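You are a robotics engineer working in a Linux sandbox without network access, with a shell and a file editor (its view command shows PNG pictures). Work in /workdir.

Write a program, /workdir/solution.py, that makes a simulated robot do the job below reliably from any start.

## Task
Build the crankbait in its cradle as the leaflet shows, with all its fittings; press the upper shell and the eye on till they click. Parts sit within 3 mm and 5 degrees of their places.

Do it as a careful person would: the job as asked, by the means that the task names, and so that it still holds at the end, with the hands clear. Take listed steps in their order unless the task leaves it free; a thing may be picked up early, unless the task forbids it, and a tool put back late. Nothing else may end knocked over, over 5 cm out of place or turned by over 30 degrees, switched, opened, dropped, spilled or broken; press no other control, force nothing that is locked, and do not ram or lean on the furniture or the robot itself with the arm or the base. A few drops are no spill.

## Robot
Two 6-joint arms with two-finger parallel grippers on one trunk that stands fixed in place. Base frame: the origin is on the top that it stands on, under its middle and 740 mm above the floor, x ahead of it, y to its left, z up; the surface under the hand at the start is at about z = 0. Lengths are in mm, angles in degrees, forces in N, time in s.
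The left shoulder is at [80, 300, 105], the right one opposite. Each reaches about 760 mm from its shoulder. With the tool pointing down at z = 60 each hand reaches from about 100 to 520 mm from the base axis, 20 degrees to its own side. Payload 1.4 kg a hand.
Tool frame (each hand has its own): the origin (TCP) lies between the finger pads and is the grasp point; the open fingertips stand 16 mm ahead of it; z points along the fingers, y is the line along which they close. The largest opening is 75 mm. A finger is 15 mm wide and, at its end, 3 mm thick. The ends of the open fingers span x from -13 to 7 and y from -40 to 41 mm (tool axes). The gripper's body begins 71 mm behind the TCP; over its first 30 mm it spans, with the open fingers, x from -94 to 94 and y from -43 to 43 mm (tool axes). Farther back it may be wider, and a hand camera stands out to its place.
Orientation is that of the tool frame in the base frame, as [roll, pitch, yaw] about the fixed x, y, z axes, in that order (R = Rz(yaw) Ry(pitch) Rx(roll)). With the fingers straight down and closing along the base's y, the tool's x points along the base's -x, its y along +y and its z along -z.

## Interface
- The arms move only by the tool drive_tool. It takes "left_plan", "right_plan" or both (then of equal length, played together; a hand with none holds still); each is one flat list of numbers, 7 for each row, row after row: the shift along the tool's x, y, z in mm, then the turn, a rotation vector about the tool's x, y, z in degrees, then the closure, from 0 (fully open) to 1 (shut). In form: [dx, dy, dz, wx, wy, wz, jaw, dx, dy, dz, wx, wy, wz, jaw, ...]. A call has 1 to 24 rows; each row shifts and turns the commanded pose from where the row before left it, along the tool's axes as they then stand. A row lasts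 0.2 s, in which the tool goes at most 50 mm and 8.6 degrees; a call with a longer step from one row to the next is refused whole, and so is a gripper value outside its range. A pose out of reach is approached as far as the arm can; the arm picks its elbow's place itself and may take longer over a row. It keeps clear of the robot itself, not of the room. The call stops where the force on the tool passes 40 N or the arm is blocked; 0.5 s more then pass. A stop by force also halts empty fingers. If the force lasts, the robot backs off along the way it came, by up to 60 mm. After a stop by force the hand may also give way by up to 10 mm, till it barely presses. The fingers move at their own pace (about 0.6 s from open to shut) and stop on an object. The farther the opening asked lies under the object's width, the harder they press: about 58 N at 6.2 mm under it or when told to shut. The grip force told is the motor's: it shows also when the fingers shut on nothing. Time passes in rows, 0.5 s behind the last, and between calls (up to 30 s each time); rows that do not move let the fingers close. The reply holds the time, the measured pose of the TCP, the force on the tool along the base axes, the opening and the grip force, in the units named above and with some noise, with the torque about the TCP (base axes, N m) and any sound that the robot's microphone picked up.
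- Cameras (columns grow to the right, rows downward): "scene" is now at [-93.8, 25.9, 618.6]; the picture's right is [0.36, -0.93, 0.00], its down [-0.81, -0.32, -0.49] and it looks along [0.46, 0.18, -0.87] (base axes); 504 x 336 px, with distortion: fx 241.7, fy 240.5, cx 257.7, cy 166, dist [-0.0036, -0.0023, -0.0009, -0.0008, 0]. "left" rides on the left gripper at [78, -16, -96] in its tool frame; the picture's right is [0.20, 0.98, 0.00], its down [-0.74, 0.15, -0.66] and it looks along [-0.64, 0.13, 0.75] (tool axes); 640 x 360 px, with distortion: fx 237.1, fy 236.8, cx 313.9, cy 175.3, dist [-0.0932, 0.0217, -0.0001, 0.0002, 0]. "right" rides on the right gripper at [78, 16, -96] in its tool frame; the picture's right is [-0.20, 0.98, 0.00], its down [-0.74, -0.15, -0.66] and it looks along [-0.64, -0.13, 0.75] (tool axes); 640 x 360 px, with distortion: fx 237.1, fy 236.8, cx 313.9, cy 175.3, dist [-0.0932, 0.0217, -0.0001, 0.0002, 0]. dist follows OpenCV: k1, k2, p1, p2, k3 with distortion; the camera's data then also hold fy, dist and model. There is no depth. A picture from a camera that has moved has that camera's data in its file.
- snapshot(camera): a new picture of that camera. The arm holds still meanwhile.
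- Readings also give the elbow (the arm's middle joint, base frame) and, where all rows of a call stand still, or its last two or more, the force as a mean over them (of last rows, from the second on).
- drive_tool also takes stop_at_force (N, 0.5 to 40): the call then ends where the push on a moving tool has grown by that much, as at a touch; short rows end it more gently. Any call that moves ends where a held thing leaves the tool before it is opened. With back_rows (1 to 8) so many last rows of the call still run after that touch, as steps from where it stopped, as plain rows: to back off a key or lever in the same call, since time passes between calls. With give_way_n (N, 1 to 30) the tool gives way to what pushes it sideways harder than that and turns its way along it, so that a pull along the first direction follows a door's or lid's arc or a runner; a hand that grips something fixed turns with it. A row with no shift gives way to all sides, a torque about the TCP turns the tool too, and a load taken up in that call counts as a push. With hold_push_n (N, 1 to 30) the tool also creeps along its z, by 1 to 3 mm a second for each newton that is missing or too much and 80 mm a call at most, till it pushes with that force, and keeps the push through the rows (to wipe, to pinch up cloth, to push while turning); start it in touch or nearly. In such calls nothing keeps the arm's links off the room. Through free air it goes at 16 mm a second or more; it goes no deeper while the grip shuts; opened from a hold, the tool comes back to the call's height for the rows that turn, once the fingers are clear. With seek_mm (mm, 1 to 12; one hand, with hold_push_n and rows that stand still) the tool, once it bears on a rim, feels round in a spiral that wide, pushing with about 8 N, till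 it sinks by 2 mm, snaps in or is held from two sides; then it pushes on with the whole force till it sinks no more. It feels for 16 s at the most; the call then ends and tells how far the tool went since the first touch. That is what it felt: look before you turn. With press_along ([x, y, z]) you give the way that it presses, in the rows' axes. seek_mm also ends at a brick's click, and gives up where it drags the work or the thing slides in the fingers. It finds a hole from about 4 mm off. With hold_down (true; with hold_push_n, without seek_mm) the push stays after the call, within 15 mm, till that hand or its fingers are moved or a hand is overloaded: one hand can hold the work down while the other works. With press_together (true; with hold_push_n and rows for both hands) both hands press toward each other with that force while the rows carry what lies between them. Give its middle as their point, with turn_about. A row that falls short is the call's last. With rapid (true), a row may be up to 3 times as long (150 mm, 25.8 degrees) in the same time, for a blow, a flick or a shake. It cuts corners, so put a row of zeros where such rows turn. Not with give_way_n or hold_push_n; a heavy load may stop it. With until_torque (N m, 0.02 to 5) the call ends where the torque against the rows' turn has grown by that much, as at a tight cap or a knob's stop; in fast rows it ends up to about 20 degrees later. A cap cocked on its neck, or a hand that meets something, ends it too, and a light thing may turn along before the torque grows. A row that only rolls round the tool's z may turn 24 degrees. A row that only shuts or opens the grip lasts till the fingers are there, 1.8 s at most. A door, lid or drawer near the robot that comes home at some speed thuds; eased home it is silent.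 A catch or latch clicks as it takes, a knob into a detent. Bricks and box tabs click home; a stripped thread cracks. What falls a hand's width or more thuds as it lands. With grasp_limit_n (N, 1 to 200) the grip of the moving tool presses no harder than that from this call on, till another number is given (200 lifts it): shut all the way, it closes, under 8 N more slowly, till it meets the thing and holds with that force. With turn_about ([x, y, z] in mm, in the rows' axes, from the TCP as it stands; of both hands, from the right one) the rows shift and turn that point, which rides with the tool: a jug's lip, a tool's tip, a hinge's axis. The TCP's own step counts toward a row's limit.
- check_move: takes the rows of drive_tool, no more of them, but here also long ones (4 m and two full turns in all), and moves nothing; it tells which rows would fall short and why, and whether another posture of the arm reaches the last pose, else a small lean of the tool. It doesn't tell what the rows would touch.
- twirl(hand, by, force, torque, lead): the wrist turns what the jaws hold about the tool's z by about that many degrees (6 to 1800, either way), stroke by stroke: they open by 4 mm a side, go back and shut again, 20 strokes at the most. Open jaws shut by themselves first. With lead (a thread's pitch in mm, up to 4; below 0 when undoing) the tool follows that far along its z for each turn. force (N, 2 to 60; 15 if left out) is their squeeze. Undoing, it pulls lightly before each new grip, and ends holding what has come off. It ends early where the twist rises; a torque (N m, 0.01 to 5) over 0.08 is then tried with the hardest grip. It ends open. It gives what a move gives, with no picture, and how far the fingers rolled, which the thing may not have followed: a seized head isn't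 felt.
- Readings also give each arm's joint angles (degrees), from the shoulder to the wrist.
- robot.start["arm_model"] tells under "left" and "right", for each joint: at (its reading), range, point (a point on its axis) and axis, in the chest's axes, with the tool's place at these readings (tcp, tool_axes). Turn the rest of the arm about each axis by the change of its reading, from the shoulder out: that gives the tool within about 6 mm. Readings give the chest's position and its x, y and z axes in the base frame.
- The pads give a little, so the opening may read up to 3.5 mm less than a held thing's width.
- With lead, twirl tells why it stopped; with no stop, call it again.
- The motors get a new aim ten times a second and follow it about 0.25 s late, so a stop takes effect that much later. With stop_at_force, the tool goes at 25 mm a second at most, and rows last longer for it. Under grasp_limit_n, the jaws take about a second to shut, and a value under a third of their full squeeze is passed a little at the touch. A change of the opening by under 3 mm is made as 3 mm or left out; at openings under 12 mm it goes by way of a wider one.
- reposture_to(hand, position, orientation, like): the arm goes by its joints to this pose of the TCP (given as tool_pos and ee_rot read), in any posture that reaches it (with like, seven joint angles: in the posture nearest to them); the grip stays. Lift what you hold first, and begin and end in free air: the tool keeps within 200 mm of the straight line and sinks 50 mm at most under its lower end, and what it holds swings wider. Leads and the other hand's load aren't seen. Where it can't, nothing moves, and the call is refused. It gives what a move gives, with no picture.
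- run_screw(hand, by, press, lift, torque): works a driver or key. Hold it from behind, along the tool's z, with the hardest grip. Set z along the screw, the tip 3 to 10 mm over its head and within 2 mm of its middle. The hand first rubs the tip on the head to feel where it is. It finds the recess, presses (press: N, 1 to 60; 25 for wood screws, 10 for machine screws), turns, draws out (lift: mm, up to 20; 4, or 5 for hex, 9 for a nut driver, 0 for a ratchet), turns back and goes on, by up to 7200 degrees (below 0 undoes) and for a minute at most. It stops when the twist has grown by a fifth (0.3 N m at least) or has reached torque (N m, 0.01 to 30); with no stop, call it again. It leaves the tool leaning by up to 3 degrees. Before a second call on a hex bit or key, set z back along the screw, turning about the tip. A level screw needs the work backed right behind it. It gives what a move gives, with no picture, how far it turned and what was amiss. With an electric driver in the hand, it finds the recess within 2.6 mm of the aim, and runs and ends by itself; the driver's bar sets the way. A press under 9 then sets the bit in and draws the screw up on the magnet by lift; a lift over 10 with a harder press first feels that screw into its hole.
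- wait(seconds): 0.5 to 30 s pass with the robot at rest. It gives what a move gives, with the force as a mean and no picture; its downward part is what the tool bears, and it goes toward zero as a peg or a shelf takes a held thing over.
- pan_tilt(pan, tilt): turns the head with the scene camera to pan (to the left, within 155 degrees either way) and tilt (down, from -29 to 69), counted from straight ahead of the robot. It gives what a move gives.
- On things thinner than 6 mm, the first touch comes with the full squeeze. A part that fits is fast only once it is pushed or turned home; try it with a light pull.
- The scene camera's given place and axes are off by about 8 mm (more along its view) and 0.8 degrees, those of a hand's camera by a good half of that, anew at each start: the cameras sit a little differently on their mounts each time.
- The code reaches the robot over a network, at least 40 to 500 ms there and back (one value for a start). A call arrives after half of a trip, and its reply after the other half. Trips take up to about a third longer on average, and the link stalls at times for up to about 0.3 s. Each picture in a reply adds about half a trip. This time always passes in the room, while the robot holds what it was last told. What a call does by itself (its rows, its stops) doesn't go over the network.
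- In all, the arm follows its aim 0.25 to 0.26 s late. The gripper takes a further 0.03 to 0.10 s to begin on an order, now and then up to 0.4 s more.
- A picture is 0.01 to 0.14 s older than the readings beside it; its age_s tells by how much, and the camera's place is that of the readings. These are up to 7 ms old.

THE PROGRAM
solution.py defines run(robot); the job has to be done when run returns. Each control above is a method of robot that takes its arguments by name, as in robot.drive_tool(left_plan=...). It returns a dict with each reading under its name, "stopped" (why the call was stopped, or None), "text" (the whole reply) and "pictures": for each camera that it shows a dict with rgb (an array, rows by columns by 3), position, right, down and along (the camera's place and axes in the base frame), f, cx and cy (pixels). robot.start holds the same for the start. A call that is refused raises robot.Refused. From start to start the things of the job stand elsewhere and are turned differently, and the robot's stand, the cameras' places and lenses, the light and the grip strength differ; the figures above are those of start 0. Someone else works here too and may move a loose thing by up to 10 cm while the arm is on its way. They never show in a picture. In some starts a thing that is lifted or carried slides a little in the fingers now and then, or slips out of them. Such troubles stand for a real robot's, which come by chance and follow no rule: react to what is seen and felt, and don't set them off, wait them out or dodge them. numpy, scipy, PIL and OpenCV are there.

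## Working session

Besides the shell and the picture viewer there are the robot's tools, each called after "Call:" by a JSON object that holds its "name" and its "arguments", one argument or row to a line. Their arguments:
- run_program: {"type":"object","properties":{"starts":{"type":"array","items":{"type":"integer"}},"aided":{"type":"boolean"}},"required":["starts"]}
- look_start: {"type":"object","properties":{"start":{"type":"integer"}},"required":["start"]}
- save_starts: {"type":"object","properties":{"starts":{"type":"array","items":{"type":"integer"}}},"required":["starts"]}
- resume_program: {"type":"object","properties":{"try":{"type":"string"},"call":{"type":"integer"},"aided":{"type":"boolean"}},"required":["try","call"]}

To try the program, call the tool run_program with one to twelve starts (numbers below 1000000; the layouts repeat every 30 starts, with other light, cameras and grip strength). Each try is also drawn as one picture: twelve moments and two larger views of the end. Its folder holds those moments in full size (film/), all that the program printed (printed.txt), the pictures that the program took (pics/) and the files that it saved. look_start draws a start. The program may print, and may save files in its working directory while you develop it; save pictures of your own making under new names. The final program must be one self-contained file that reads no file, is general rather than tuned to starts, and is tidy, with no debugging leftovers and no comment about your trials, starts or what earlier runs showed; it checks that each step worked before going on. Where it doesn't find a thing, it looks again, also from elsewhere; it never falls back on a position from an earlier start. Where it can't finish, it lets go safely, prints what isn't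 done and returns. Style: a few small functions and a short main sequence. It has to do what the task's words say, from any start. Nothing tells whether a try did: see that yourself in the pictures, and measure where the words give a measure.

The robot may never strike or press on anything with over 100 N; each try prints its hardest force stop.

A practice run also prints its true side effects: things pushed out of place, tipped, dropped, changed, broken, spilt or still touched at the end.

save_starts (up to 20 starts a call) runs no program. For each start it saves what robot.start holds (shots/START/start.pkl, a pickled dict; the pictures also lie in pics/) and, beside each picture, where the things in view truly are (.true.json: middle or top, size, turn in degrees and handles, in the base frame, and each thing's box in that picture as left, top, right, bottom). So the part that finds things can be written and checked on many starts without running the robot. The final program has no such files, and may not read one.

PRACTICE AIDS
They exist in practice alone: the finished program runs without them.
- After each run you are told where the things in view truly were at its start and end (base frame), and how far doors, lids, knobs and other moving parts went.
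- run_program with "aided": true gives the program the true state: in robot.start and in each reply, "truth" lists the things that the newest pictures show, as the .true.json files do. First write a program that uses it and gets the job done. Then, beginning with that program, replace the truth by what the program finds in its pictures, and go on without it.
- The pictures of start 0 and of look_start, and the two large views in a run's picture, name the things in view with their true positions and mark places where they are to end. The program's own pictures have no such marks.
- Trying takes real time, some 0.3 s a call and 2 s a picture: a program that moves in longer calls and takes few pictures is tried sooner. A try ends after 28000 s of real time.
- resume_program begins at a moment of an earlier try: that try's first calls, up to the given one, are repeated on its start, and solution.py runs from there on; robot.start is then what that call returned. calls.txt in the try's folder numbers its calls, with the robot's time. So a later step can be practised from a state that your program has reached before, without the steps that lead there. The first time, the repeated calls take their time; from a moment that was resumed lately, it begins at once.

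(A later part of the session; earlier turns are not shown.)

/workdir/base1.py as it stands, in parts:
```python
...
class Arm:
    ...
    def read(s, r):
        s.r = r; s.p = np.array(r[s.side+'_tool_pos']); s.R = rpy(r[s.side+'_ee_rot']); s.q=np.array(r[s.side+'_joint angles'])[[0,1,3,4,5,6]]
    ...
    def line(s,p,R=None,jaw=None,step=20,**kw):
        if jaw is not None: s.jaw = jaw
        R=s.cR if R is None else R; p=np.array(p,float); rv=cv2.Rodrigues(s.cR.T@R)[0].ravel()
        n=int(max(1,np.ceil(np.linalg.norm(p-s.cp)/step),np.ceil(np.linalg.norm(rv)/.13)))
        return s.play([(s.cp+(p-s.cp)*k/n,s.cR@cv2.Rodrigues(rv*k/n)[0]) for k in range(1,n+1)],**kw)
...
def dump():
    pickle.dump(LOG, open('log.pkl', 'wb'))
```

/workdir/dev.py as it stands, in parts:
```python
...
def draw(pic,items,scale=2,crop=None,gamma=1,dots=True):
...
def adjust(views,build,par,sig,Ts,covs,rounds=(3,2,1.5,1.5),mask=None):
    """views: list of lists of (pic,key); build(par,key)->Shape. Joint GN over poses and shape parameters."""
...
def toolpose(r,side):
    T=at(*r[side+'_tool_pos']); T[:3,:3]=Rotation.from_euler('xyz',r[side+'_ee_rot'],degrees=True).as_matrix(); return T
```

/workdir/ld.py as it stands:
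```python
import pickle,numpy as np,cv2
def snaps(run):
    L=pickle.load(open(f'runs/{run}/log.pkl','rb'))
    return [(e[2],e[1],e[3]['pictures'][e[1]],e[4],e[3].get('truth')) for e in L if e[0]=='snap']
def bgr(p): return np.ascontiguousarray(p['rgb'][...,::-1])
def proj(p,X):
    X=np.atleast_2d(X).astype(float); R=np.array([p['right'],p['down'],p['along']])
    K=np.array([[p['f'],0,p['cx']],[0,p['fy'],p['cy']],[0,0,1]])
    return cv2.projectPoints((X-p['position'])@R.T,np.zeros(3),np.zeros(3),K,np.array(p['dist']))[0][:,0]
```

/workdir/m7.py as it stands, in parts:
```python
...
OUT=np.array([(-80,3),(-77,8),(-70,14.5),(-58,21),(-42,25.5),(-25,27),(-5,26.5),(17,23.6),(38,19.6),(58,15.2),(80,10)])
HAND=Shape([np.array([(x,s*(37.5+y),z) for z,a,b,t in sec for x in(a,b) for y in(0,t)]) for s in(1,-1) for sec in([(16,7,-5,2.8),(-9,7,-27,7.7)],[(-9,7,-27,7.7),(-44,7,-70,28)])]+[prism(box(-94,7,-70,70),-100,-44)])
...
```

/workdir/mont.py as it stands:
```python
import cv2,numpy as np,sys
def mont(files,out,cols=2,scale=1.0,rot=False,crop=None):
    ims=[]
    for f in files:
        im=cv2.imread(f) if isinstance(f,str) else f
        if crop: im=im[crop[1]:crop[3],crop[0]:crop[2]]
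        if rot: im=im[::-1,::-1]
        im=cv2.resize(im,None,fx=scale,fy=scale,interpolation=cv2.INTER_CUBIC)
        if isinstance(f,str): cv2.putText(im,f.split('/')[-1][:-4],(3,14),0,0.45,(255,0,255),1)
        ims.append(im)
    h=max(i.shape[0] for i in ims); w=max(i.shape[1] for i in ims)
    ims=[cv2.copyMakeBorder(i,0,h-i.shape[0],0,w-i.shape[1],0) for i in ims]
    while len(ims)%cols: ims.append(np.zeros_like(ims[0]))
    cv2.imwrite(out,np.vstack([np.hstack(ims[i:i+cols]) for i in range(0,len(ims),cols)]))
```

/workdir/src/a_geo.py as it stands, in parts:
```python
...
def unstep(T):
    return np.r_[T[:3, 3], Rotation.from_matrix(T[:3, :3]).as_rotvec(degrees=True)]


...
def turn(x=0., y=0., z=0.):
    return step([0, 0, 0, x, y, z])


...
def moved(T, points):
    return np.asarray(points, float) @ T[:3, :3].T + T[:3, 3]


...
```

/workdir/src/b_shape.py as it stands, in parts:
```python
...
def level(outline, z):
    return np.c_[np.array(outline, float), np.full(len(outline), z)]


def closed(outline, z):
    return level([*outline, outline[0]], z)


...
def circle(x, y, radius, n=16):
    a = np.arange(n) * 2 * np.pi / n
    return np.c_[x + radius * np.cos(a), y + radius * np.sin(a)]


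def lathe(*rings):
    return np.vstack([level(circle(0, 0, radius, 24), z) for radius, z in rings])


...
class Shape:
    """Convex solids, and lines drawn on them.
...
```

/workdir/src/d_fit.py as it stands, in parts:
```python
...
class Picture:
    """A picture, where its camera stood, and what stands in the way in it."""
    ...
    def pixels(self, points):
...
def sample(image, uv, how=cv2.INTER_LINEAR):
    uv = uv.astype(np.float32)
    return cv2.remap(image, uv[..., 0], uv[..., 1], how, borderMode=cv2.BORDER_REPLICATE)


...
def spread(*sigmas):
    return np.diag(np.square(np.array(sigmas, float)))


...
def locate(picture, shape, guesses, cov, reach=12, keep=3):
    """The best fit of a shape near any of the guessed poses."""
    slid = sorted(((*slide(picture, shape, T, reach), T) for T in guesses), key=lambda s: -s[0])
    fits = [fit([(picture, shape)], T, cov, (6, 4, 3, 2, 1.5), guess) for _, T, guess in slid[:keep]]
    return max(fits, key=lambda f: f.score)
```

View /workdir/v/a.png

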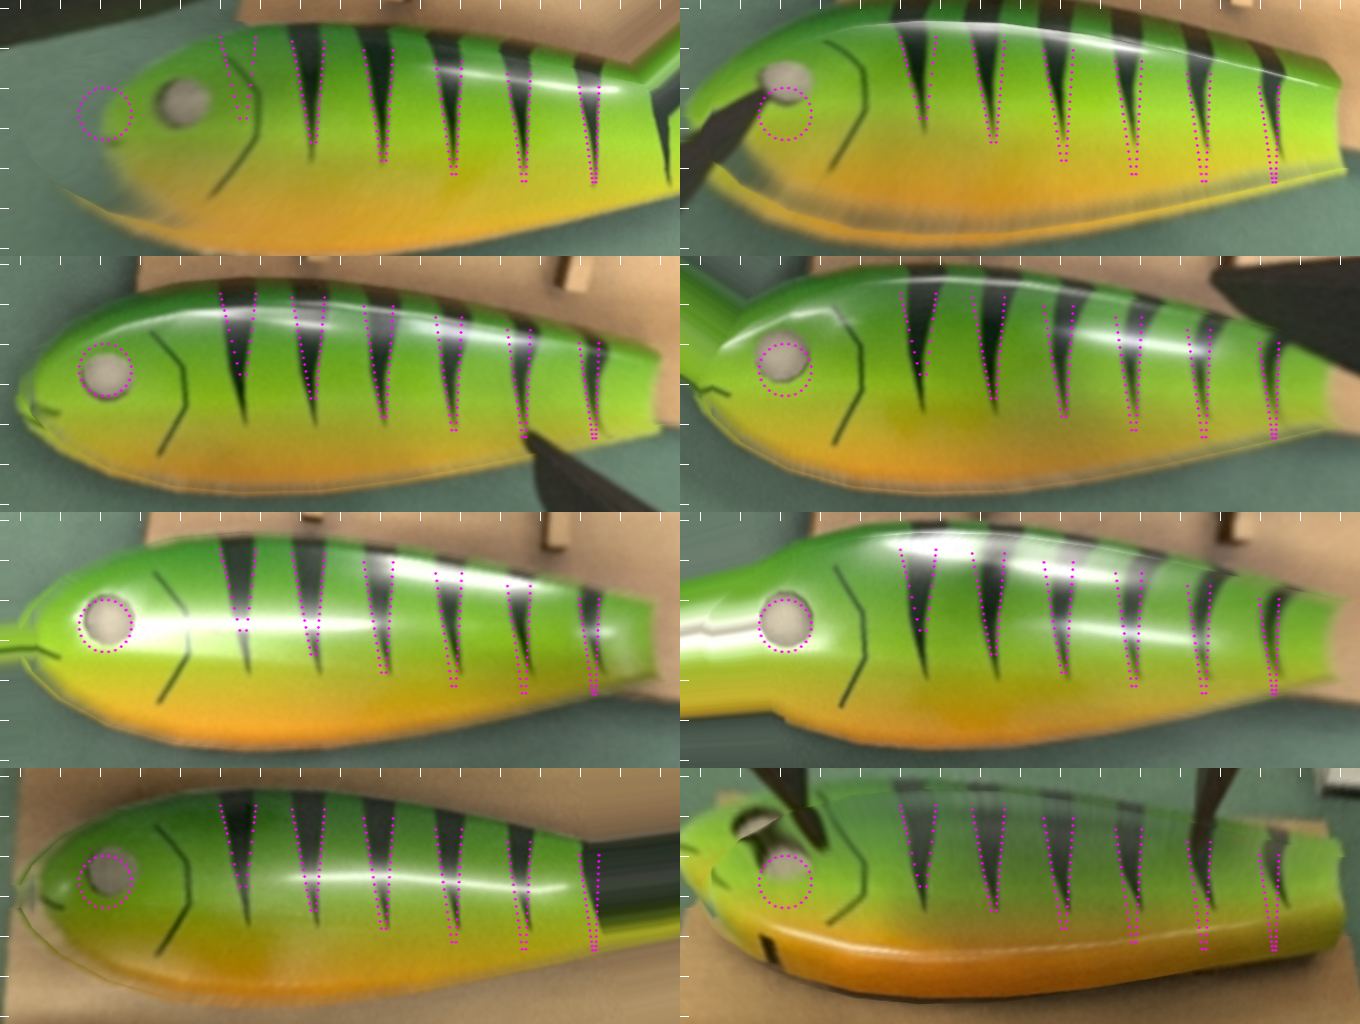

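```bash
cd /workdir; rm -f v/a.png; cat > t1.py <<'E'
from dev import *
ims=[]
for s in snaps('006_start9')[8:10]:
    pic=Picture(s[2]); c=pic.pixels(np.array([427,348,25.]))
    ims.append(draw(pic,[],2.2,(c,300,230)))
for s in snaps('007_start10')[20:22]:
    pic=Picture(s[2]); c=pic.pixels(np.array([347,449,19.]))
    ims.append(draw(pic,[],2.2,(c,300,230)))
mont(ims,'v/a.png',2)
E
python3 t1.py
```

```text
(no output)
```

View /workdir/v/a.png

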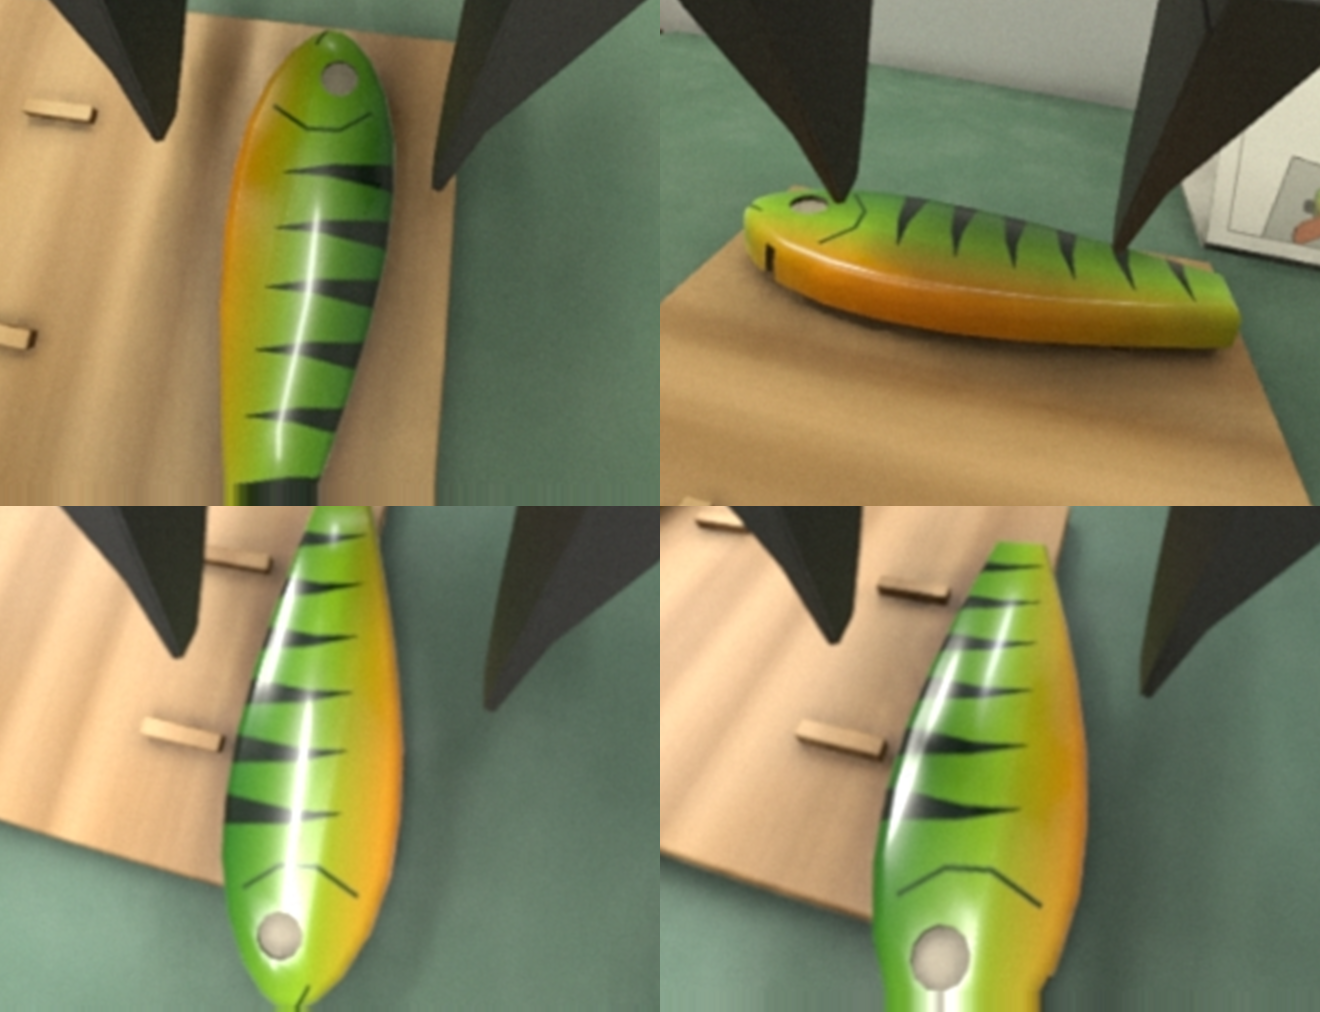

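```bash
cd /workdir; rm -f v/a.png; cat > m8.py <<'E'
from dev import *
exec(open('m7.py').read().split('def dome')[0])
U=np.array([1,.95,.8,.5,0]); 
def prof(q): return np.array([q[0],q[1],q[2],q[3],q[4]])
def height(x,y,q):
    w=np.interp(x,OUT[:,0],OUT[:,1]); h=np.interp(abs(y/w),U[::-1],prof(q)[::-1])
    k=np.interp(x,[-80,-77,-70,-58,-42,58,80],[q[5],q[6],q[7],q[8],1,1,q[9]])
    return q[0]+(h-q[0])*k
def lift(P,q):
    P=np.array(P,float); return np.c_[P,height(*P.T,q)+.05]
def build(q,key):
    x0,dx,tipx,tipy,wl,wr,ex,ey,er,ty2,wl2,wr2,ez=q[10:23]
    L=[]
    for i in range(6):
        x=x0+dx*i; w=np.interp(x,OUT[:,0],OUT[:,1]); f=i/5
        tip=np.array([x+tipx,(tipy*(1-f)+ty2*f)]); s=np.linspace(.3,.92,9)[:,None]
        a=np.array([x-(wl*(1-f)+wl2*f),w*.95]); b=np.array([x+wr*(1-f)+wr2*f,w*.95])
        L+=[(lift(tip+s*(b-tip),q),(.3,1,0)),(lift(tip+s*(a-tip),q)[::-1],(.3,1,0))]
    c=circle(ex,ey,er,24); L.append((lift([*c,c[0]],q),(0,0,-1)))
    P=[(x,s*u*w) for x,w in OUT for u in U for s in(1,-1)]
    return Shape([np.vstack([lift(P,q)-(0,0,.05),level([(x,s*w) for x,w in OUT for s in(1,-1)],0)])],tint=(0,0,0),lines=L,gap=2)
par=[9,11,12.5,13.6,14, .3,.5,.8,.95,.9, -27,17.6,2.7,-8,4.5,4.5,-59.5,4,6.3,-7.5,3,3,0]
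sig=[1,1,1,1,.05,.3,.3,.3,.2,.2,2,1,2,.7,2,2,2,2,1,.7,2,2,0]
S=snaps('007_start10')[14:]; B=at(347,449,12,100)
views=[];Ts=[];T0=[]
for s,B in [(s,B) for s in S]+[(s,at(427,348,18,-88)) for s in snaps('006_start9')[8:10]]:
    pic=Picture(s[2]); pic.screens=[(HAND,toolpose(s[3],s[1]),7)]
    f=locate(pic,build(par,0),[B@at(x,0,0,a) for a in(-3,0,3) for x in(0,8)],spread(15,15,6,2,2,4),reach=15,keep=6)
    print(round(f.score,2),unstep(inv(B)@f.T))
    views.append([(pic,0)]); Ts.append(f.T)
q,Ts=adjust(views,build,par,sig,Ts,[spread(9,9,5,4,4,3)]*len(Ts),rounds=(4,4,3,3,3,2,2,1.5,1.5))
print(q)
ims=[]
for V,T in list(zip(views,Ts))[2:]:
    pic=V[0][0]; print(fit([(pic,build(q,0))],T,spread(9,9,9,5,5,5)).score,unstep(inv(at(347,449,12,100))@T))
    x,y=np.meshgrid(np.arange(-85,85,.25),np.arange(32,-32,-.25))
    z=height(x,y,q)
    im=sample(pic.rgb,pic.pixels(moved(T,np.stack([x,y,z],-1))),cv2.INTER_CUBIC).clip(0,255).astype(np.uint8)[...,::-1].copy()
    for k in range(-80,81,10): cv2.line(im,((k+85)*4,0),((k+85)*4,8),(255,255,255))
    for k in range(-30,31,10): cv2.line(im,(0,(32-k)*4),(8,(32-k)*4),(255,255,255))
    for p,_,_ in build(q,0).marks:
        for a in p: cv2.circle(im,(int((a[0]+85)*64),int((32-a[1])*64)),12,(255,0,255),-1,cv2.LINE_AA,4)
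    ims.append(im)
mont(ims,'v/a.png',2)
pickle.dump((q,Ts),open('upper.pkl','wb'))
E
time python3 m8.py
```

```text
0.71 [ 2.82 -2.96 12.1   5.62 -1.74 -0.66]
0.69 [ 3.28 -1.01  7.4   1.88 -2.04 -1.03]
0.75 [ 9.39 -2.75  8.54  2.67 -1.75 -0.49]
0.71 [ 9.37  0.88  8.98 -0.38 -2.38 -0.82]
0.62 [ 9.    0.13  5.5  -5.23 -4.27 -0.26]
0.74 [ 7.89 -0.25  5.19 -3.92 -3.52 -1.06]
0.74 [ 9.16  4.54  1.14  7.96 -4.94 -0.79]
0.8 [ 5.47 -0.8   5.19  5.22 -4.99 -1.21]
0.71 [  0.75  -8.55 -12.53   3.96   0.95   0.29]
0.73 [-4.63  5.53 -7.88  0.25 -0.15 -2.05]
median res 0.152 n 2491 sd [0.18 0.14 0.17 0.15 0.05 0.11 0.07 0.06 0.06 0.07 0.81 0.01 0.81 0.47 0.81 0.8  0.09 0.08 0.04 0.56 0.78 0.85]
[  9.23  12.13  12.82  13.39  14.01   0.24   0.89   0.87   0.87   0.84 -27.33  17.84   0.49  -9.63   6.07   3.93 -60.28   4.43   5.79  -8.83   2.18   5.06
   0.  ]
0.8544370751761675 [ 8.94 -3.11  6.92 -1.82 -2.27 -0.71]
0.8781769152614652 [ 9.89 -0.65  5.67 -2.61 -2.78 -0.67]
0.861370595994055 [ 9.37  0.17  4.86 -2.25 -2.62 -0.89]
0.9149246345997794 [ 8.62 -0.12  4.97 -1.88 -2.71 -0.88]
0.8398638835363308 [ 9.89  3.85  0.9   0.29 -3.08 -1.09]
0.879846355493561 [ 6.78 -1.01  4.68  1.84 -3.36 -1.32]
0.9005619871735906 [-113.42  -52.26   -7.72   -2.05    0.85  172.12]
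0.8758585764580364 [-110.96  -67.72   -2.95   -2.74   -1.82  172.51]
real	0m29.999s
user	0m28.969s
sys	0m1.152s
```

View /workdir/v/a.png

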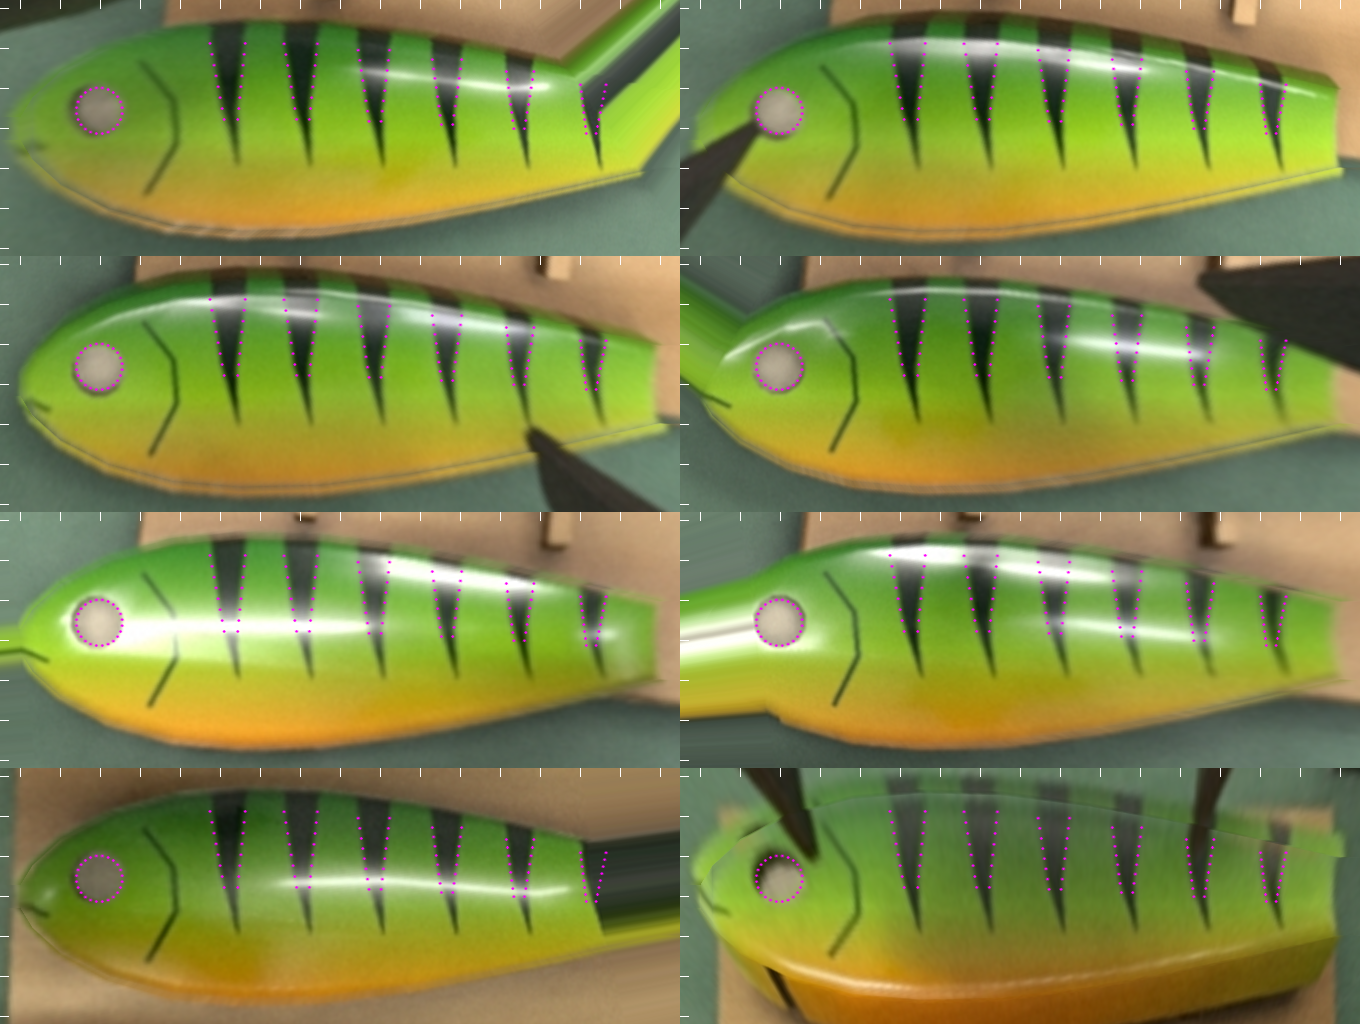

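```bash
cd /workdir; rm -f v/a.png v/b.png; python3 - <<'E'
s=open('m8.py').read()
a=s.index('    x0,dx,tipx'); b=s.index('    P=[(x,s*u*w)')
s=s[:a]+'''    x0,dx,l0,r0,ls,rs,ex,ey,er,l1,r1=q[10:21]
    L=[]
    for i in range(6):
        x=x0+dx*i; w=np.interp(x,OUT[:,0],OUT[:,1]); y=np.linspace(0,.85*w,6)
        L+=[(lift([(x+r1,-6)]+list(zip(x+r0+rs*y,y)),q),(.3,1,0)),(lift([(x+l1,-6)]+list(zip(x+l0+ls*y,y)),q)[::-1],(.3,1,0))]
    c=circle(ex,ey,er,24); L.append((lift([*c,c[0]],q),(-.5,1,-.5)))
'''+s[b:]
a=s.index('par=['); b=s.index('S=snaps')
s=s[:a]+'''par=[9.5,12,12.8,13.4,14, .3,.8,.9,.9,.9, -28,18,-2,2,-.1,.1,-60.3,4.4,6.4,.5,2.5]
sig=[1,1,1,1,.05,.3,.3,.3,.2,.2,.01,1,2,2,.2,.2,2,2,1,2,2]
'''+s[b:]
s=s.replace("q,Ts=adjust","Ts=pickle.load(open('upper.pkl','rb'))[1]\nq,Ts=adjust").replace("(4,4,3,3,3,2,2,1.5,1.5)","(3,2,2,1.5,1.5,1.5)")
open('m8.py','w').write(s)
E
python3 m8.py | tail -12; cat > t1.py <<'E'
from dev import *
ims=[]
S=snaps('006_start9')
B=at(307,-206,0,-73)
for s in S[35:39]+S[31:35]:
    pic=Picture(s[2]); c=pic.pixels(moved(B,np.array([45,10,22.])))
    ims.append(draw(pic,[],5,(c,70,70)))
mont(ims,'v/b.png',4)
E
python3 t1.py
```

```text
0.76 [  2.01  -8.33 -11.51  -2.29   0.77   0.58]
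0.84 [-2.62  5.85 -8.67 -1.31  2.2   1.25]
median res 0.163 n 3003 sd [0.19 0.12 0.11 0.15 0.05 0.16 0.08 0.05 0.04 0.05 0.01 0.02 0.12 0.1  0.03 0.02 0.07 0.07 0.03 0.11 0.11]
[  7.02  11.46  13.68  14.06  14.03   0.45   0.78   0.87   1.02   0.96 -28.    17.98  -2.71   1.18   0.34   0.29 -60.43   3.95   6.47   1.24   3.04]
0.5600822871517538 [ 9.61 -3.17  7.44 -4.13 -1.62 -1.07]
0.5884894580204502 [10.41 -0.7   6.09 -3.85 -2.5  -0.88]
0.591283490418941 [ 9.42  0.28  5.54 -3.06 -2.57 -0.86]
0.6817647264698583 [ 8.38 -0.14  5.79 -4.07 -2.63 -0.89]
0.6042536411314714 [ 9.96  3.73  2.72 -0.84 -2.92 -1.05]
0.6274984639289571 [ 6.12 -1.37  6.54 -2.48 -2.59 -1.52]
0.6258897012594604 [-113.71  -51.85   -6.44   -3.35   -5.69  171.95]
0.6387077827655057 [-111.59  -67.51   -2.59   -3.78   -1.05  173.33]
```

View /workdir/v/b.png

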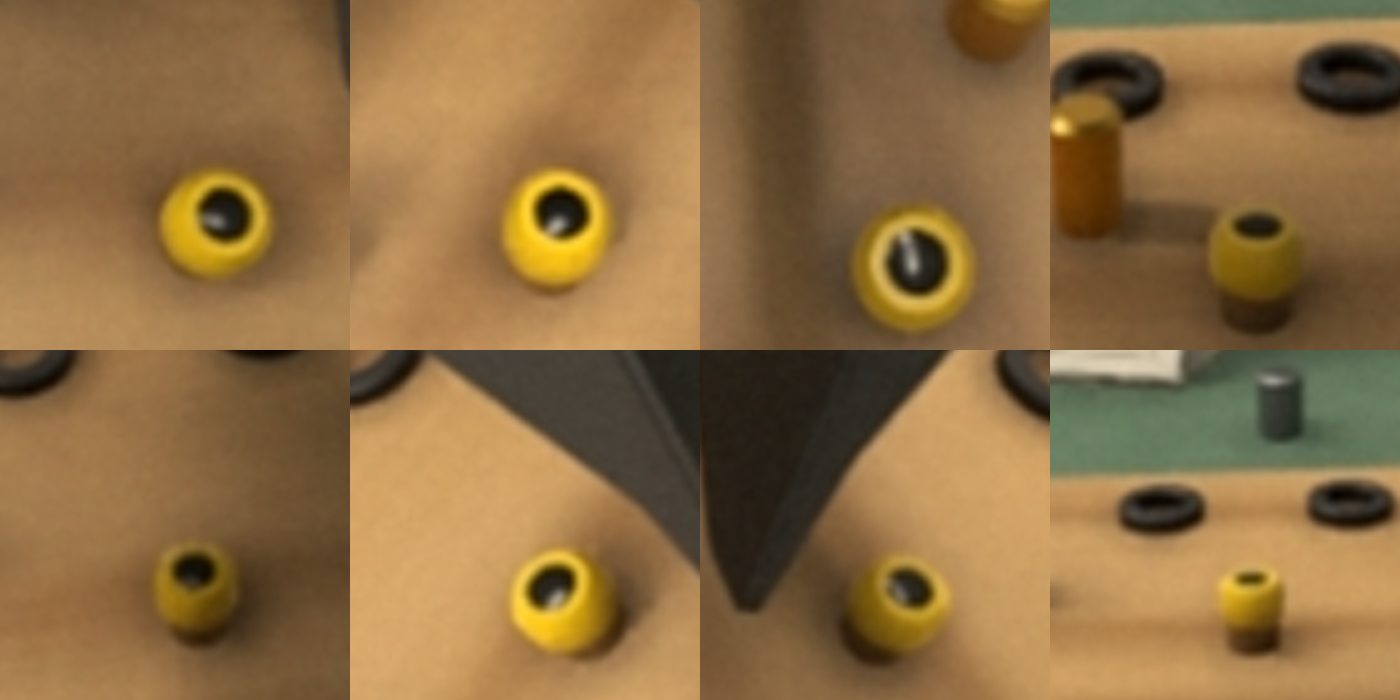

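```bash
cd /workdir; rm -f v/a.png v/b.png; sed -i 's/x+r0+rs\*y/x+r0+rs*y\/20/; s/x+l0+ls\*y/x+l0+ls*y\/20/; s/-2,2,-.1,.1,-60.3/-2,2,-2,2,-60.3/; s/.01,1,2,2,.2,.2,2,2,1,2,2/.01,1,2,2,2,2,2,2,1,2,2/; s/^Ts=pickle.load.*$//; s/(3,2,2,1.5,1.5,1.5)/(4,3,3,2,2,1.5,1.5,1.5)/; s/x=x0+dx\*i/x=x0+(18+(dx-18)\/5)*i/' m8.py; python3 m8.py | tail -10
cat > m9.py <<'E'
from dev import *
exec(open('m6.py').read().split("views=[];Ts=[]")[0].replace('def build','def build0'))
par0=par
def build(q,key):
    if key!='eye': return build0(par0,key)
    return Shape([lathe((q[2],18),(q[3],20),(q[4],22.5),(q[5],25),(q[6],26))+(q[0],q[1],0)],tint=(-.2,-.5,1),lines=[(closed(circle(q[0],q[1],q[7]),q[8]),(1,1,0))],gap=.7)
par=[45,10,5,5.7,6,5.5,4,3,26.1]
views=[];Ts=[]
for s in S:
    pic=Picture(s[2]); pic.screens=[(HAND,toolpose(s[3],s[1]),7)]
    f=locate(pic,build(par,'board'),[B@turn(z=a) for a in(-3,0,3)],spread(15,15,10,4,4,4),reach=30)
    f=fit([(pic,build(par,k)) for k in('board','fin','h1','h2','lip')],f.T,spread(15,15,10,4,4,4),(6,4,3,2),B)
    if f.score>.45 and norm(moved(f.T,(45,10,22))-pic.eye)<200: views.append([(pic,k) for k in('board','h1','h2','fin','lip','eye')]); Ts.append(f.T)
q,Ts=adjust(views,build,par,[1]*9,Ts,[spread(9,9,9,3,3,3)]*len(Ts),rounds=(3,2,2,1.5,1.5))
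print(q); ims=[]
for V,T in list(zip(views,Ts))[-8:]:
    pic=V[0][0]; ims.append(draw(pic,[(build(q,'eye'),T)],7,(pic.pixels(moved(T,(45,10,22))),45,45)))
mont(ims,'v/b.png',4)
E
python3 m9.py
```

```text
median res 0.155 n 2917 sd [0.19 0.14 0.15 0.12 0.05 0.09 0.07 0.06 0.04 0.05 0.01 0.11 0.09 0.09 0.07 0.06 0.08 0.06 0.03 0.1  0.1 ]
[  9.64  12.64  14.01  13.71  14.01   0.49   0.75   1.08   1.09   0.94 -28.    19.09  -1.28   1.77  -3.02   1.93 -60.89   4.15   6.52   0.98   2.83]
0.8851195014345379 [ 8.84 -3.26  6.3  -3.62 -2.29 -0.85]
0.9174294859715754 [ 9.96 -1.07  4.58 -3.03 -2.73 -0.76]
0.8993693713448486 [ 9.64 -0.16  3.92 -2.31 -2.49 -0.91]
0.9791832575212617 [ 8.87 -0.2   4.41 -2.18 -2.31 -0.98]
0.9079838157544851 [10.01  3.66  0.49 -1.44 -2.65 -1.06]
0.9202560179909652 [ 7.08 -1.33  4.63 -1.77 -2.64 -1.35]
0.9536469984434838 [-113.42  -51.93   -8.48   -2.63   -3.42  172.03]
0.8821602847689649 [-111.12  -68.1    -3.55   -3.3    -2.6   173.  ]
median res 0.194 n 7362 sd [0.03 0.05 0.09 0.04 0.04 0.04 1.   0.02 0.07]
[45.2  10.08  4.71  5.86  5.97  5.67  4.    3.28 25.82]
```

View /workdir/v/b.png

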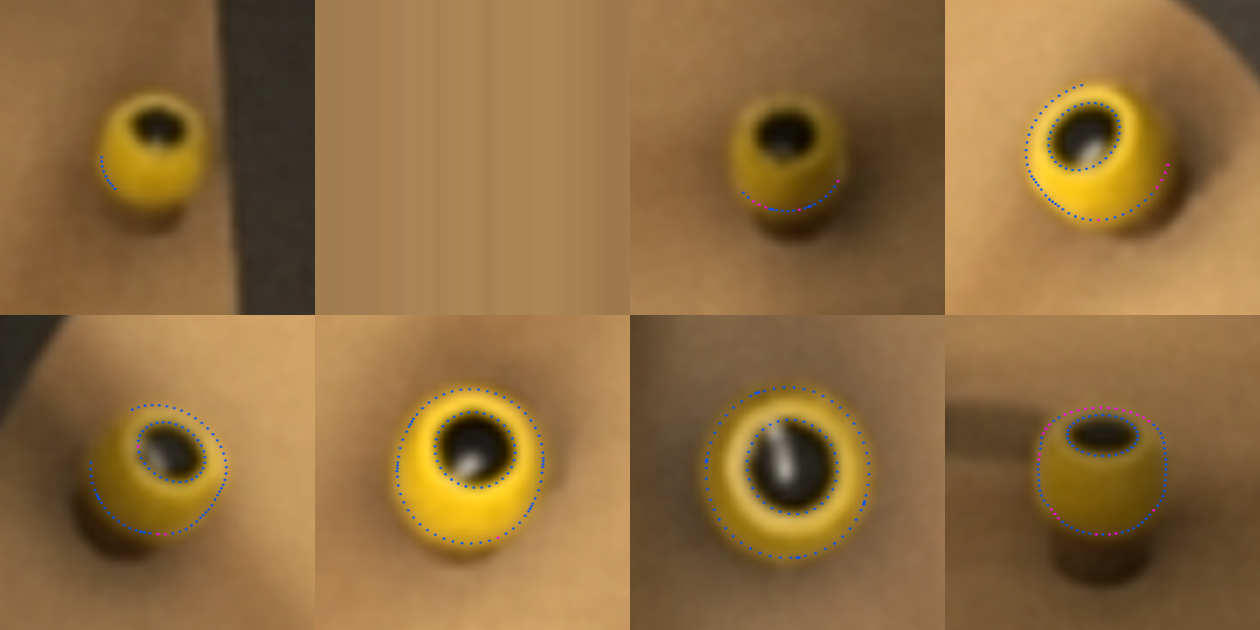

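```bash
cd /workdir; rm -f v/a.png v/b.png; cat > m8b.py <<'E'
from dev import *
exec(open('m7.py').read().split('def dome')[0])
POLY=np.array([*OUT*(1,-1),*OUT[::-1]])
def build(q,key):
    h0,h1,sx1,sy1,sx2,sy2,top,zb,sxb,syb=q[:10]
    x0,dx,l0,r0,ls,rs,ex,ey,er,l1,r1=q[10:21]
    L=[]
    for i in range(6):
        x=x0+(18+(dx-18)/5)*i; w=np.interp(x,OUT[:,0],OUT[:,1]); y=np.array([0,.8*w])
        L+=[(level([(x+r1,-6)]+list(zip(x+r0+rs*y/20,y)),top),(.3,1,0)),(level([(x+l1,-6)]+list(zip(x+l0+ls*y/20,y)),top)[::-1],(.3,1,0))]
    L.append((closed(circle(ex,ey,er,24),top),(-.5,1,-.5)))
    P=np.vstack([level(POLY*(1-sxb/80,1-syb/27),zb),level(POLY,h0),level(POLY*(1-sx1/80,1-sy1/27),h1),level(POLY*(1-sx2/80,1-sy2/27),top)])
    return Shape([P],tint=(0,0,0),lines=L,gap=2)
par=[9.5,12.5,1,1.2,3,4,14,0,0,0,-28,18,-1.3,1.8,-3,2,-60.9,4.1,6.5,1,2.8]
sig=[1,1,1,1,1,1,1,.01,.5,.5,.01,1,2,2,2,2,2,2,1,2,2]
views=[]
for s in snaps('007_start10')[14:]+snaps('006_start9')[8:10]:
    pic=Picture(s[2]); pic.screens=[(HAND,toolpose(s[3],s[1]),7)]; views.append([(pic,0)])
Ts=pickle.load(open('upper.pkl','rb'))[1]
q,Ts=adjust(views,build,par,sig,Ts,[spread(9,9,5,4,4,3)]*len(Ts),rounds=(3,2,2,1.5,1.5,1.5))
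print(q); ims=[]
for V,T in list(zip(views,Ts))[4:]:
    pic=V[0][0]; print(fit([(pic,build(q,0))],T,spread(9,9,9,5,5,5)).score)
    ims.append(draw(pic,[(build(q,0),T)],2.2,(pic.pixels(T[:3,3]),300,200)))
mont(ims,'v/a.png',2)
E
python3 m8b.py; sed -n 1,200p m3.py | head -40; sed -n 1,200p m4.py | head -40
```

```text
median res 0.134 n 2945 sd [0.32 0.22 0.11 0.06 0.3  0.3  0.18 0.01 0.15 0.07 0.01 0.12 0.09 0.09 0.06 0.06 0.09 0.06 0.03 0.1  0.1 ]
[  8.26  12.2    0.3    0.76   3.29   3.1   14.79   0.     0.42   0.06 -28.    18.47  -1.03   1.92  -3.13   1.95 -60.55   3.98   6.5    1.14   2.99]
0.9450879936342512
0.9721909597323429
0.9080448179386634
0.9388390780543087
0.9726728714089483
0.9468221011049709
from ba import *
from mont import mont
S=snaps('006_start9'); 
p=Pic(S[10][2]); T=inv(p.T)@flat(290,66,12,-57); box=(-140,140,-65,65)
a=grid(p.rect(T,*box,.2),*box,.2)
ims=[]
for k,c,z,box in((19,(228,-161),24.5,(-20,20,-20,20)),(31,(264,-272),25,(-40,40,-30,30))):
    p=Pic(S[k][2]); T=inv(p.T)@flat(*c,z,-73); ims.append(grid(p.rect(T,*box,.15),*box,.15,5))
p=Pic(S[30][2]); T=inv(p.T)@flat(298,-155,26,-73)@pose(Rot.from_euler('x',90,degrees=True).as_matrix()); box=(-35,35,-25,30); ims.append(grid(p.rect(T,*box,.15),*box,.15,5))
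mont(ims,'v/b.png',3)
b=cv2.imread('v/b.png'); mont([a,b],'v/a.png',1)
from ba import *
np.set_printoptions(precision=2,suppress=True,linewidth=150)
S=snaps('006_start9')[10:15]; P=[Pic(s[2]) for s in S]
OUT=np.array([(-80,3),(-77,8),(-70,14.5),(-58,21),(-42,25.5),(-25,27),(-5,26.5),(17,23.6),(38,19.6),(58,15.2),(80,10)])
# frame: origin under the shell centre on the plate top
par=[-113,137,50, -85,0,-40,31,-40,-31,48,22,48,-22,4,8, 81.5,113,5,9, 0]
def build(q):
    x0,x1,h=q[:3]; s=seg([(x0,h),(x1,h),(x1,-h),(x0,-h)],0,closed=True)
    s+=seg(np.vstack([OUT,OUT[::-1]*[1,-1]]),q[19],closed=True)
    for x,y in q[3:13].reshape(5,2): s+=circ(x,y,q[13],q[14],12)[::-1]+circ(x,y,q[13],0,12)
    a,b,w,z=q[15:19]
    for zz in (z,0): s+=seg([(a,-w),(b,-w),(b,w),(a,w)],zz,closed=True)
    return s
def vis(p,T,X,D,u):
    e=inv(T)[:3,3]; out=np.c_[D[:,1],-D[:,0],0*D[:,0]]; facing=((e-X)*out).sum(1)>0
    pin=np.arange(len(X))>=NP
    return nofinger(p,T,X,D,u)&(~pin|np.where(X[:,2]>3,~facing,facing))
sg=build(np.array(par,float)); counts=[max(1,int(np.linalg.norm(b-a)/2)) for a,b in sg]; NP=sum(counts[:26]); N0=sum(counts[:4])
X,D=sample(sg,counts)
W=np.ones((len(X),3))/1.7; 
def wf(X,D):
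    W=np.ones((len(X),3))/1.7; W[N0:NP]*=-1; return W
T0=flat(290,66,12,-57)@flat(-12,0,0,0)
Ts=[coarse(p,pose()@inv(p.T)@T0@flat(0,0,-7,0),X[:NP],D[:NP],wf(X,D)[:NP],yaws=(-3,0,3)) for p in P]
Ts,q=bundle(P,Ts,build,par,[2]*19+[.5],step=2,w=wf,vis=vis,Ls=(8,5,4,3,2,1.5,1.5),fitfrom=2)
print(q[:3],q[3:13],q[13:15],q[15:],sep='\n')
for p,T in zip(P,Ts): print(log6(inv(T0)@p.T@T))
ims=[]
for p,T in zip(P,Ts):
    im=cv2.resize(np.ascontiguousarray(p.rgb[...,::-1]),None,fx=2,fy=2,interpolation=cv2.INTER_CUBIC)
    X,D=sample(build(q),counts); u=p.px(app(T,X)); ok=vis(p,T,X,D,u)
    for x in u[ok]: cv2.circle(im,(int(x[0]*2+1),int(x[1]*2+1)),1,(0,0,255),-1)
    ims.append(im[:400,150:1100])
from mont import mont
mont([ims[0],ims[3],ims[4]],'v/a.png',1)
pickle.dump((Ts,q),open('cradle.pkl','wb'))
```

View /workdir/v/a.png

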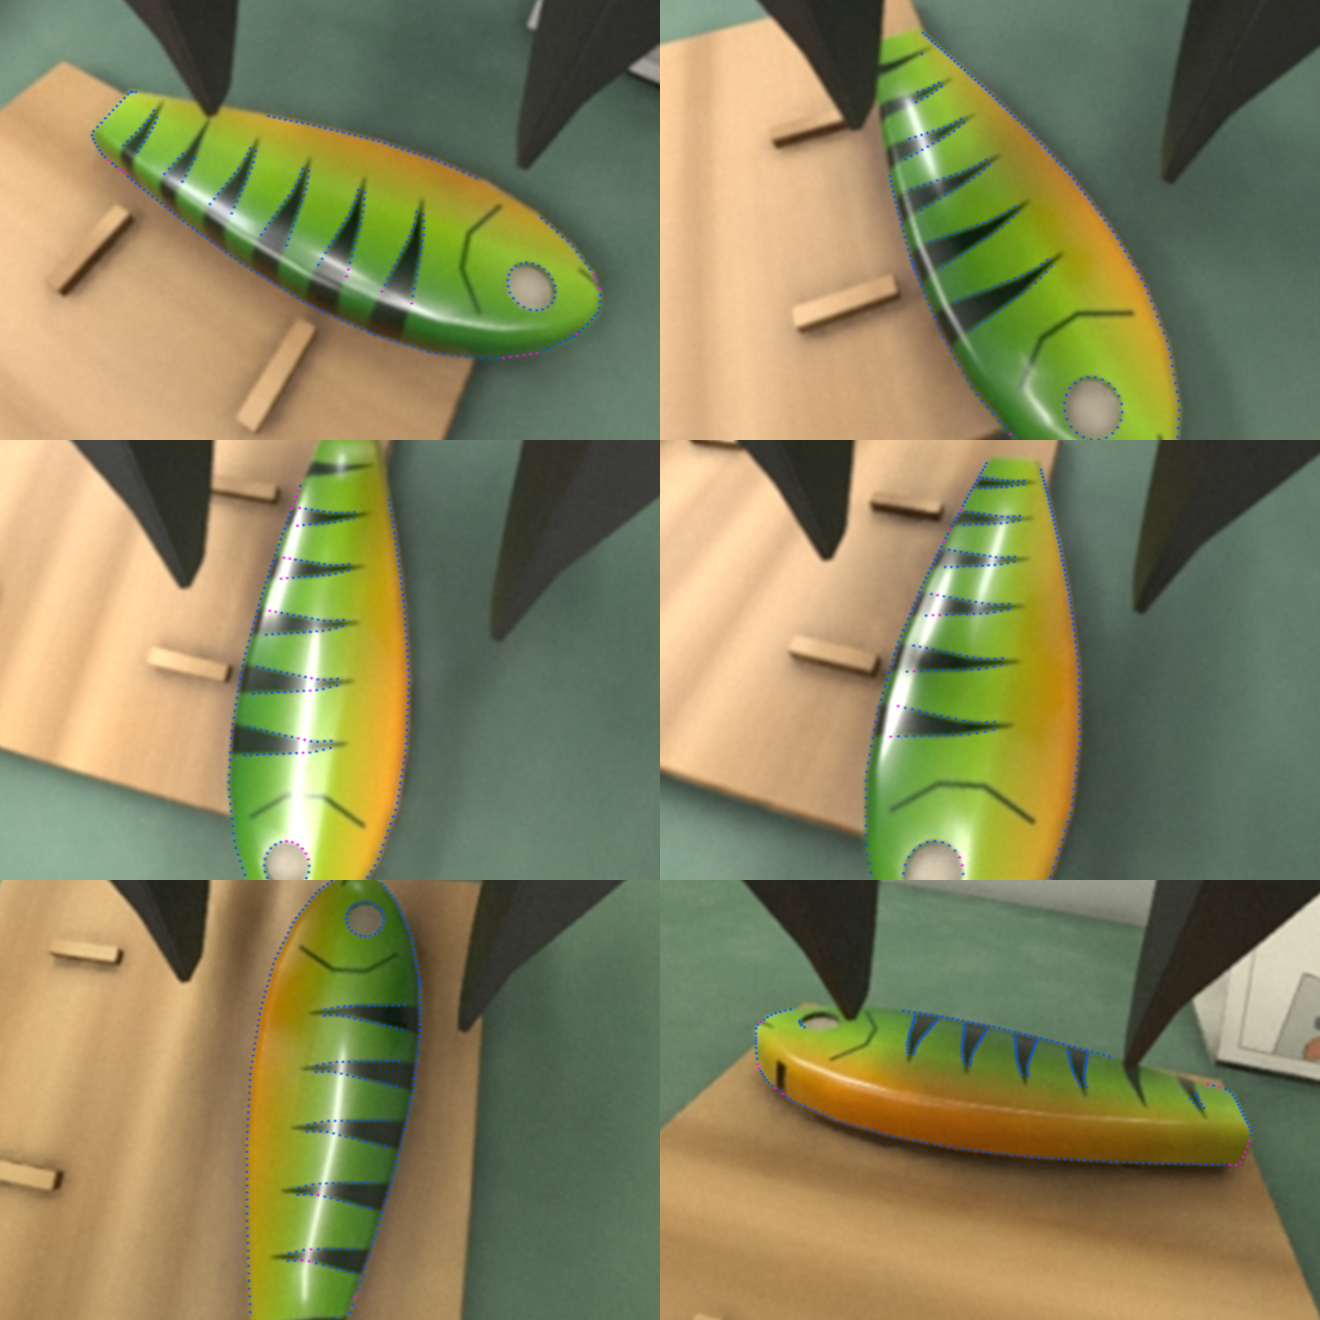

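```bash
cd /workdir
cat m2.py | head -50; cat > t1.py <<'E'
from dev import *
ims=[]
S=snaps('006_start9')
for k in (0,3,5,11):
    pic=Picture(S[k][2]); ims.append(draw(pic,[],1.5,((320,140),440,280)))
mont(ims,'v/a.png',2)
print(S[0][4][:3]); print(S[0][2].keys(), S[0][2]['position'],S[0][2]['right'])
E
rm -f v/a.png; python3 t1.py
```

```text
from ba import *
S=snaps('006_start9')[:8]; P=[Pic(s[2]) for s in S]
xs=[-80,-77,-70,-58,-43,-26,-8,14,36,58,80]; hs=[2.5,8.5,15.5,22,26,27,26.6,23.6,19.5,15,10]
par=list(hs)+xs[1:-1]+[-31,2,7.6,-8.5,2,7.6,13.5,4,6.2,34.7,3,6.2]+[-20,-16.5,22,-11.5,8.6,3.5,2.7]+[66.5,73.5,7.2,3.6]+[-52.5,-8.5,45,1.7]+[0]
def build(q):
    h=q[:11]; x=np.r_[-80,q[11:20],80]; c=q[20:32].reshape(4,3); hx1,hy1,hx2,hy2,a,b,nk=q[32:39]; t0,t1,tw,tn=q[39:43]; lx,ly,la,lw=q[43:47]
    s=[]
    s+=seg(np.c_[x,h],0); s+=seg([(-80,-h[0]),(-80,h[0])],0); s+=seg(np.c_[x,-h][::-1],0)
    s+=seg([(80,h[-1]-.5),(80,tn+.5)],0)+seg([(80,-tn-.5),(80,-h[-1]+.5)],0)
    for cx,cy,r in c: s+=circ(cx,cy,r/np.cos(np.pi/16),0)
    for hx,hy in((hx1,hy1),(hx2,hy2)):
        s+=seg([(hx+nk,hy-b-5),(hx+nk,hy-b),(hx+a,hy-b),(hx+a,hy+b),(hx-a,hy+b),(hx-a,hy-b),(hx-nk,hy-b),(hx-nk,hy-b-5)],0)
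    s+=seg([(79,tn),(t1,tn),(t1,tw),(t0,tw),(t0,-tw),(t1,-tw),(t1,-tn),(79,-tn)],0)
    d=np.array([np.cos(np.radians(la)),np.sin(np.radians(la))]); n=np.array([-d[1],d[0]]); e=np.array([lx,ly])
    s+=seg([e-11*d-lw*n,e-lw*n,e+lw*n,e-11*d+lw*n],0)
    return s
counts=[max(1,int(np.linalg.norm(b-a)/2)) for a,b in build(np.array(par,float))]
X,D=sample(build(np.array(par,float)),counts)
p=P[0]; u,n=imgn(p,inv(p.T)@flat(236,297,14,113),X,D)
w=np.array([1,1,1.])/1.7
Ts=[coarse(p,inv(p.T)@flat(236,297,14,113),X,D,w,yaws=(-3,0,3)) for p in P]
Ts,q=bundle(P,Ts,build,par,[2]*47+[0],w=w,vis=nofinger,Ls=(6,4,3,2,1.5,1.5),fitfrom=2)
np.set_printoptions(precision=2,suppress=True,linewidth=150)
print(q[:11],q[11:20],q[20:32],q[32:39],q[39:43],q[43:47],sep='\n')
for p,T in zip(P,Ts): print(log6(inv(flat(236,297,14,113))@p.T@T))
box=(-85,85,-32,32)
im=grid(mean_rect(P,Ts,box,.1),*box,.1)
cv2.imwrite('v/a.png',np.vstack([im,overlay(im.copy(),build(q),box,.1)]))
pickle.dump((Ts,q),open('lower.pkl','wb'))
[{'name': 'lure cradle', 'centre': [290.0, 66.0, 11.0], 'size': [250.0, 100.0, 21.0], 'yaw': -57.0, 'tilt': 0, 'foot_top_z': [0.0, 21.0]}, {'name': 'lower lure shell', 'centre': [236.0, 297.0, 10.0], 'size': [160.0, 54.0, 19.0], 'yaw': 113.0, 'tilt': 0, 'foot_top_z': [0.0, 19.0]}, {'name': 'ballast weight', 'centre': [475.0, -212.0, 10.0], 'size': [14.0, 14.0, 20.0], 'yaw': -122.0, 'tilt': 0, 'foot_top_z': [0.0, 20.0]}]
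dict_keys(['position', 'right', 'down', 'along', 'f', 'cx', 'cy', 'fy', 'dist', 'model', 'age_s', 'rgb']) [242.8 286.2 171.1] [-0.54  0.84  0.09]
```

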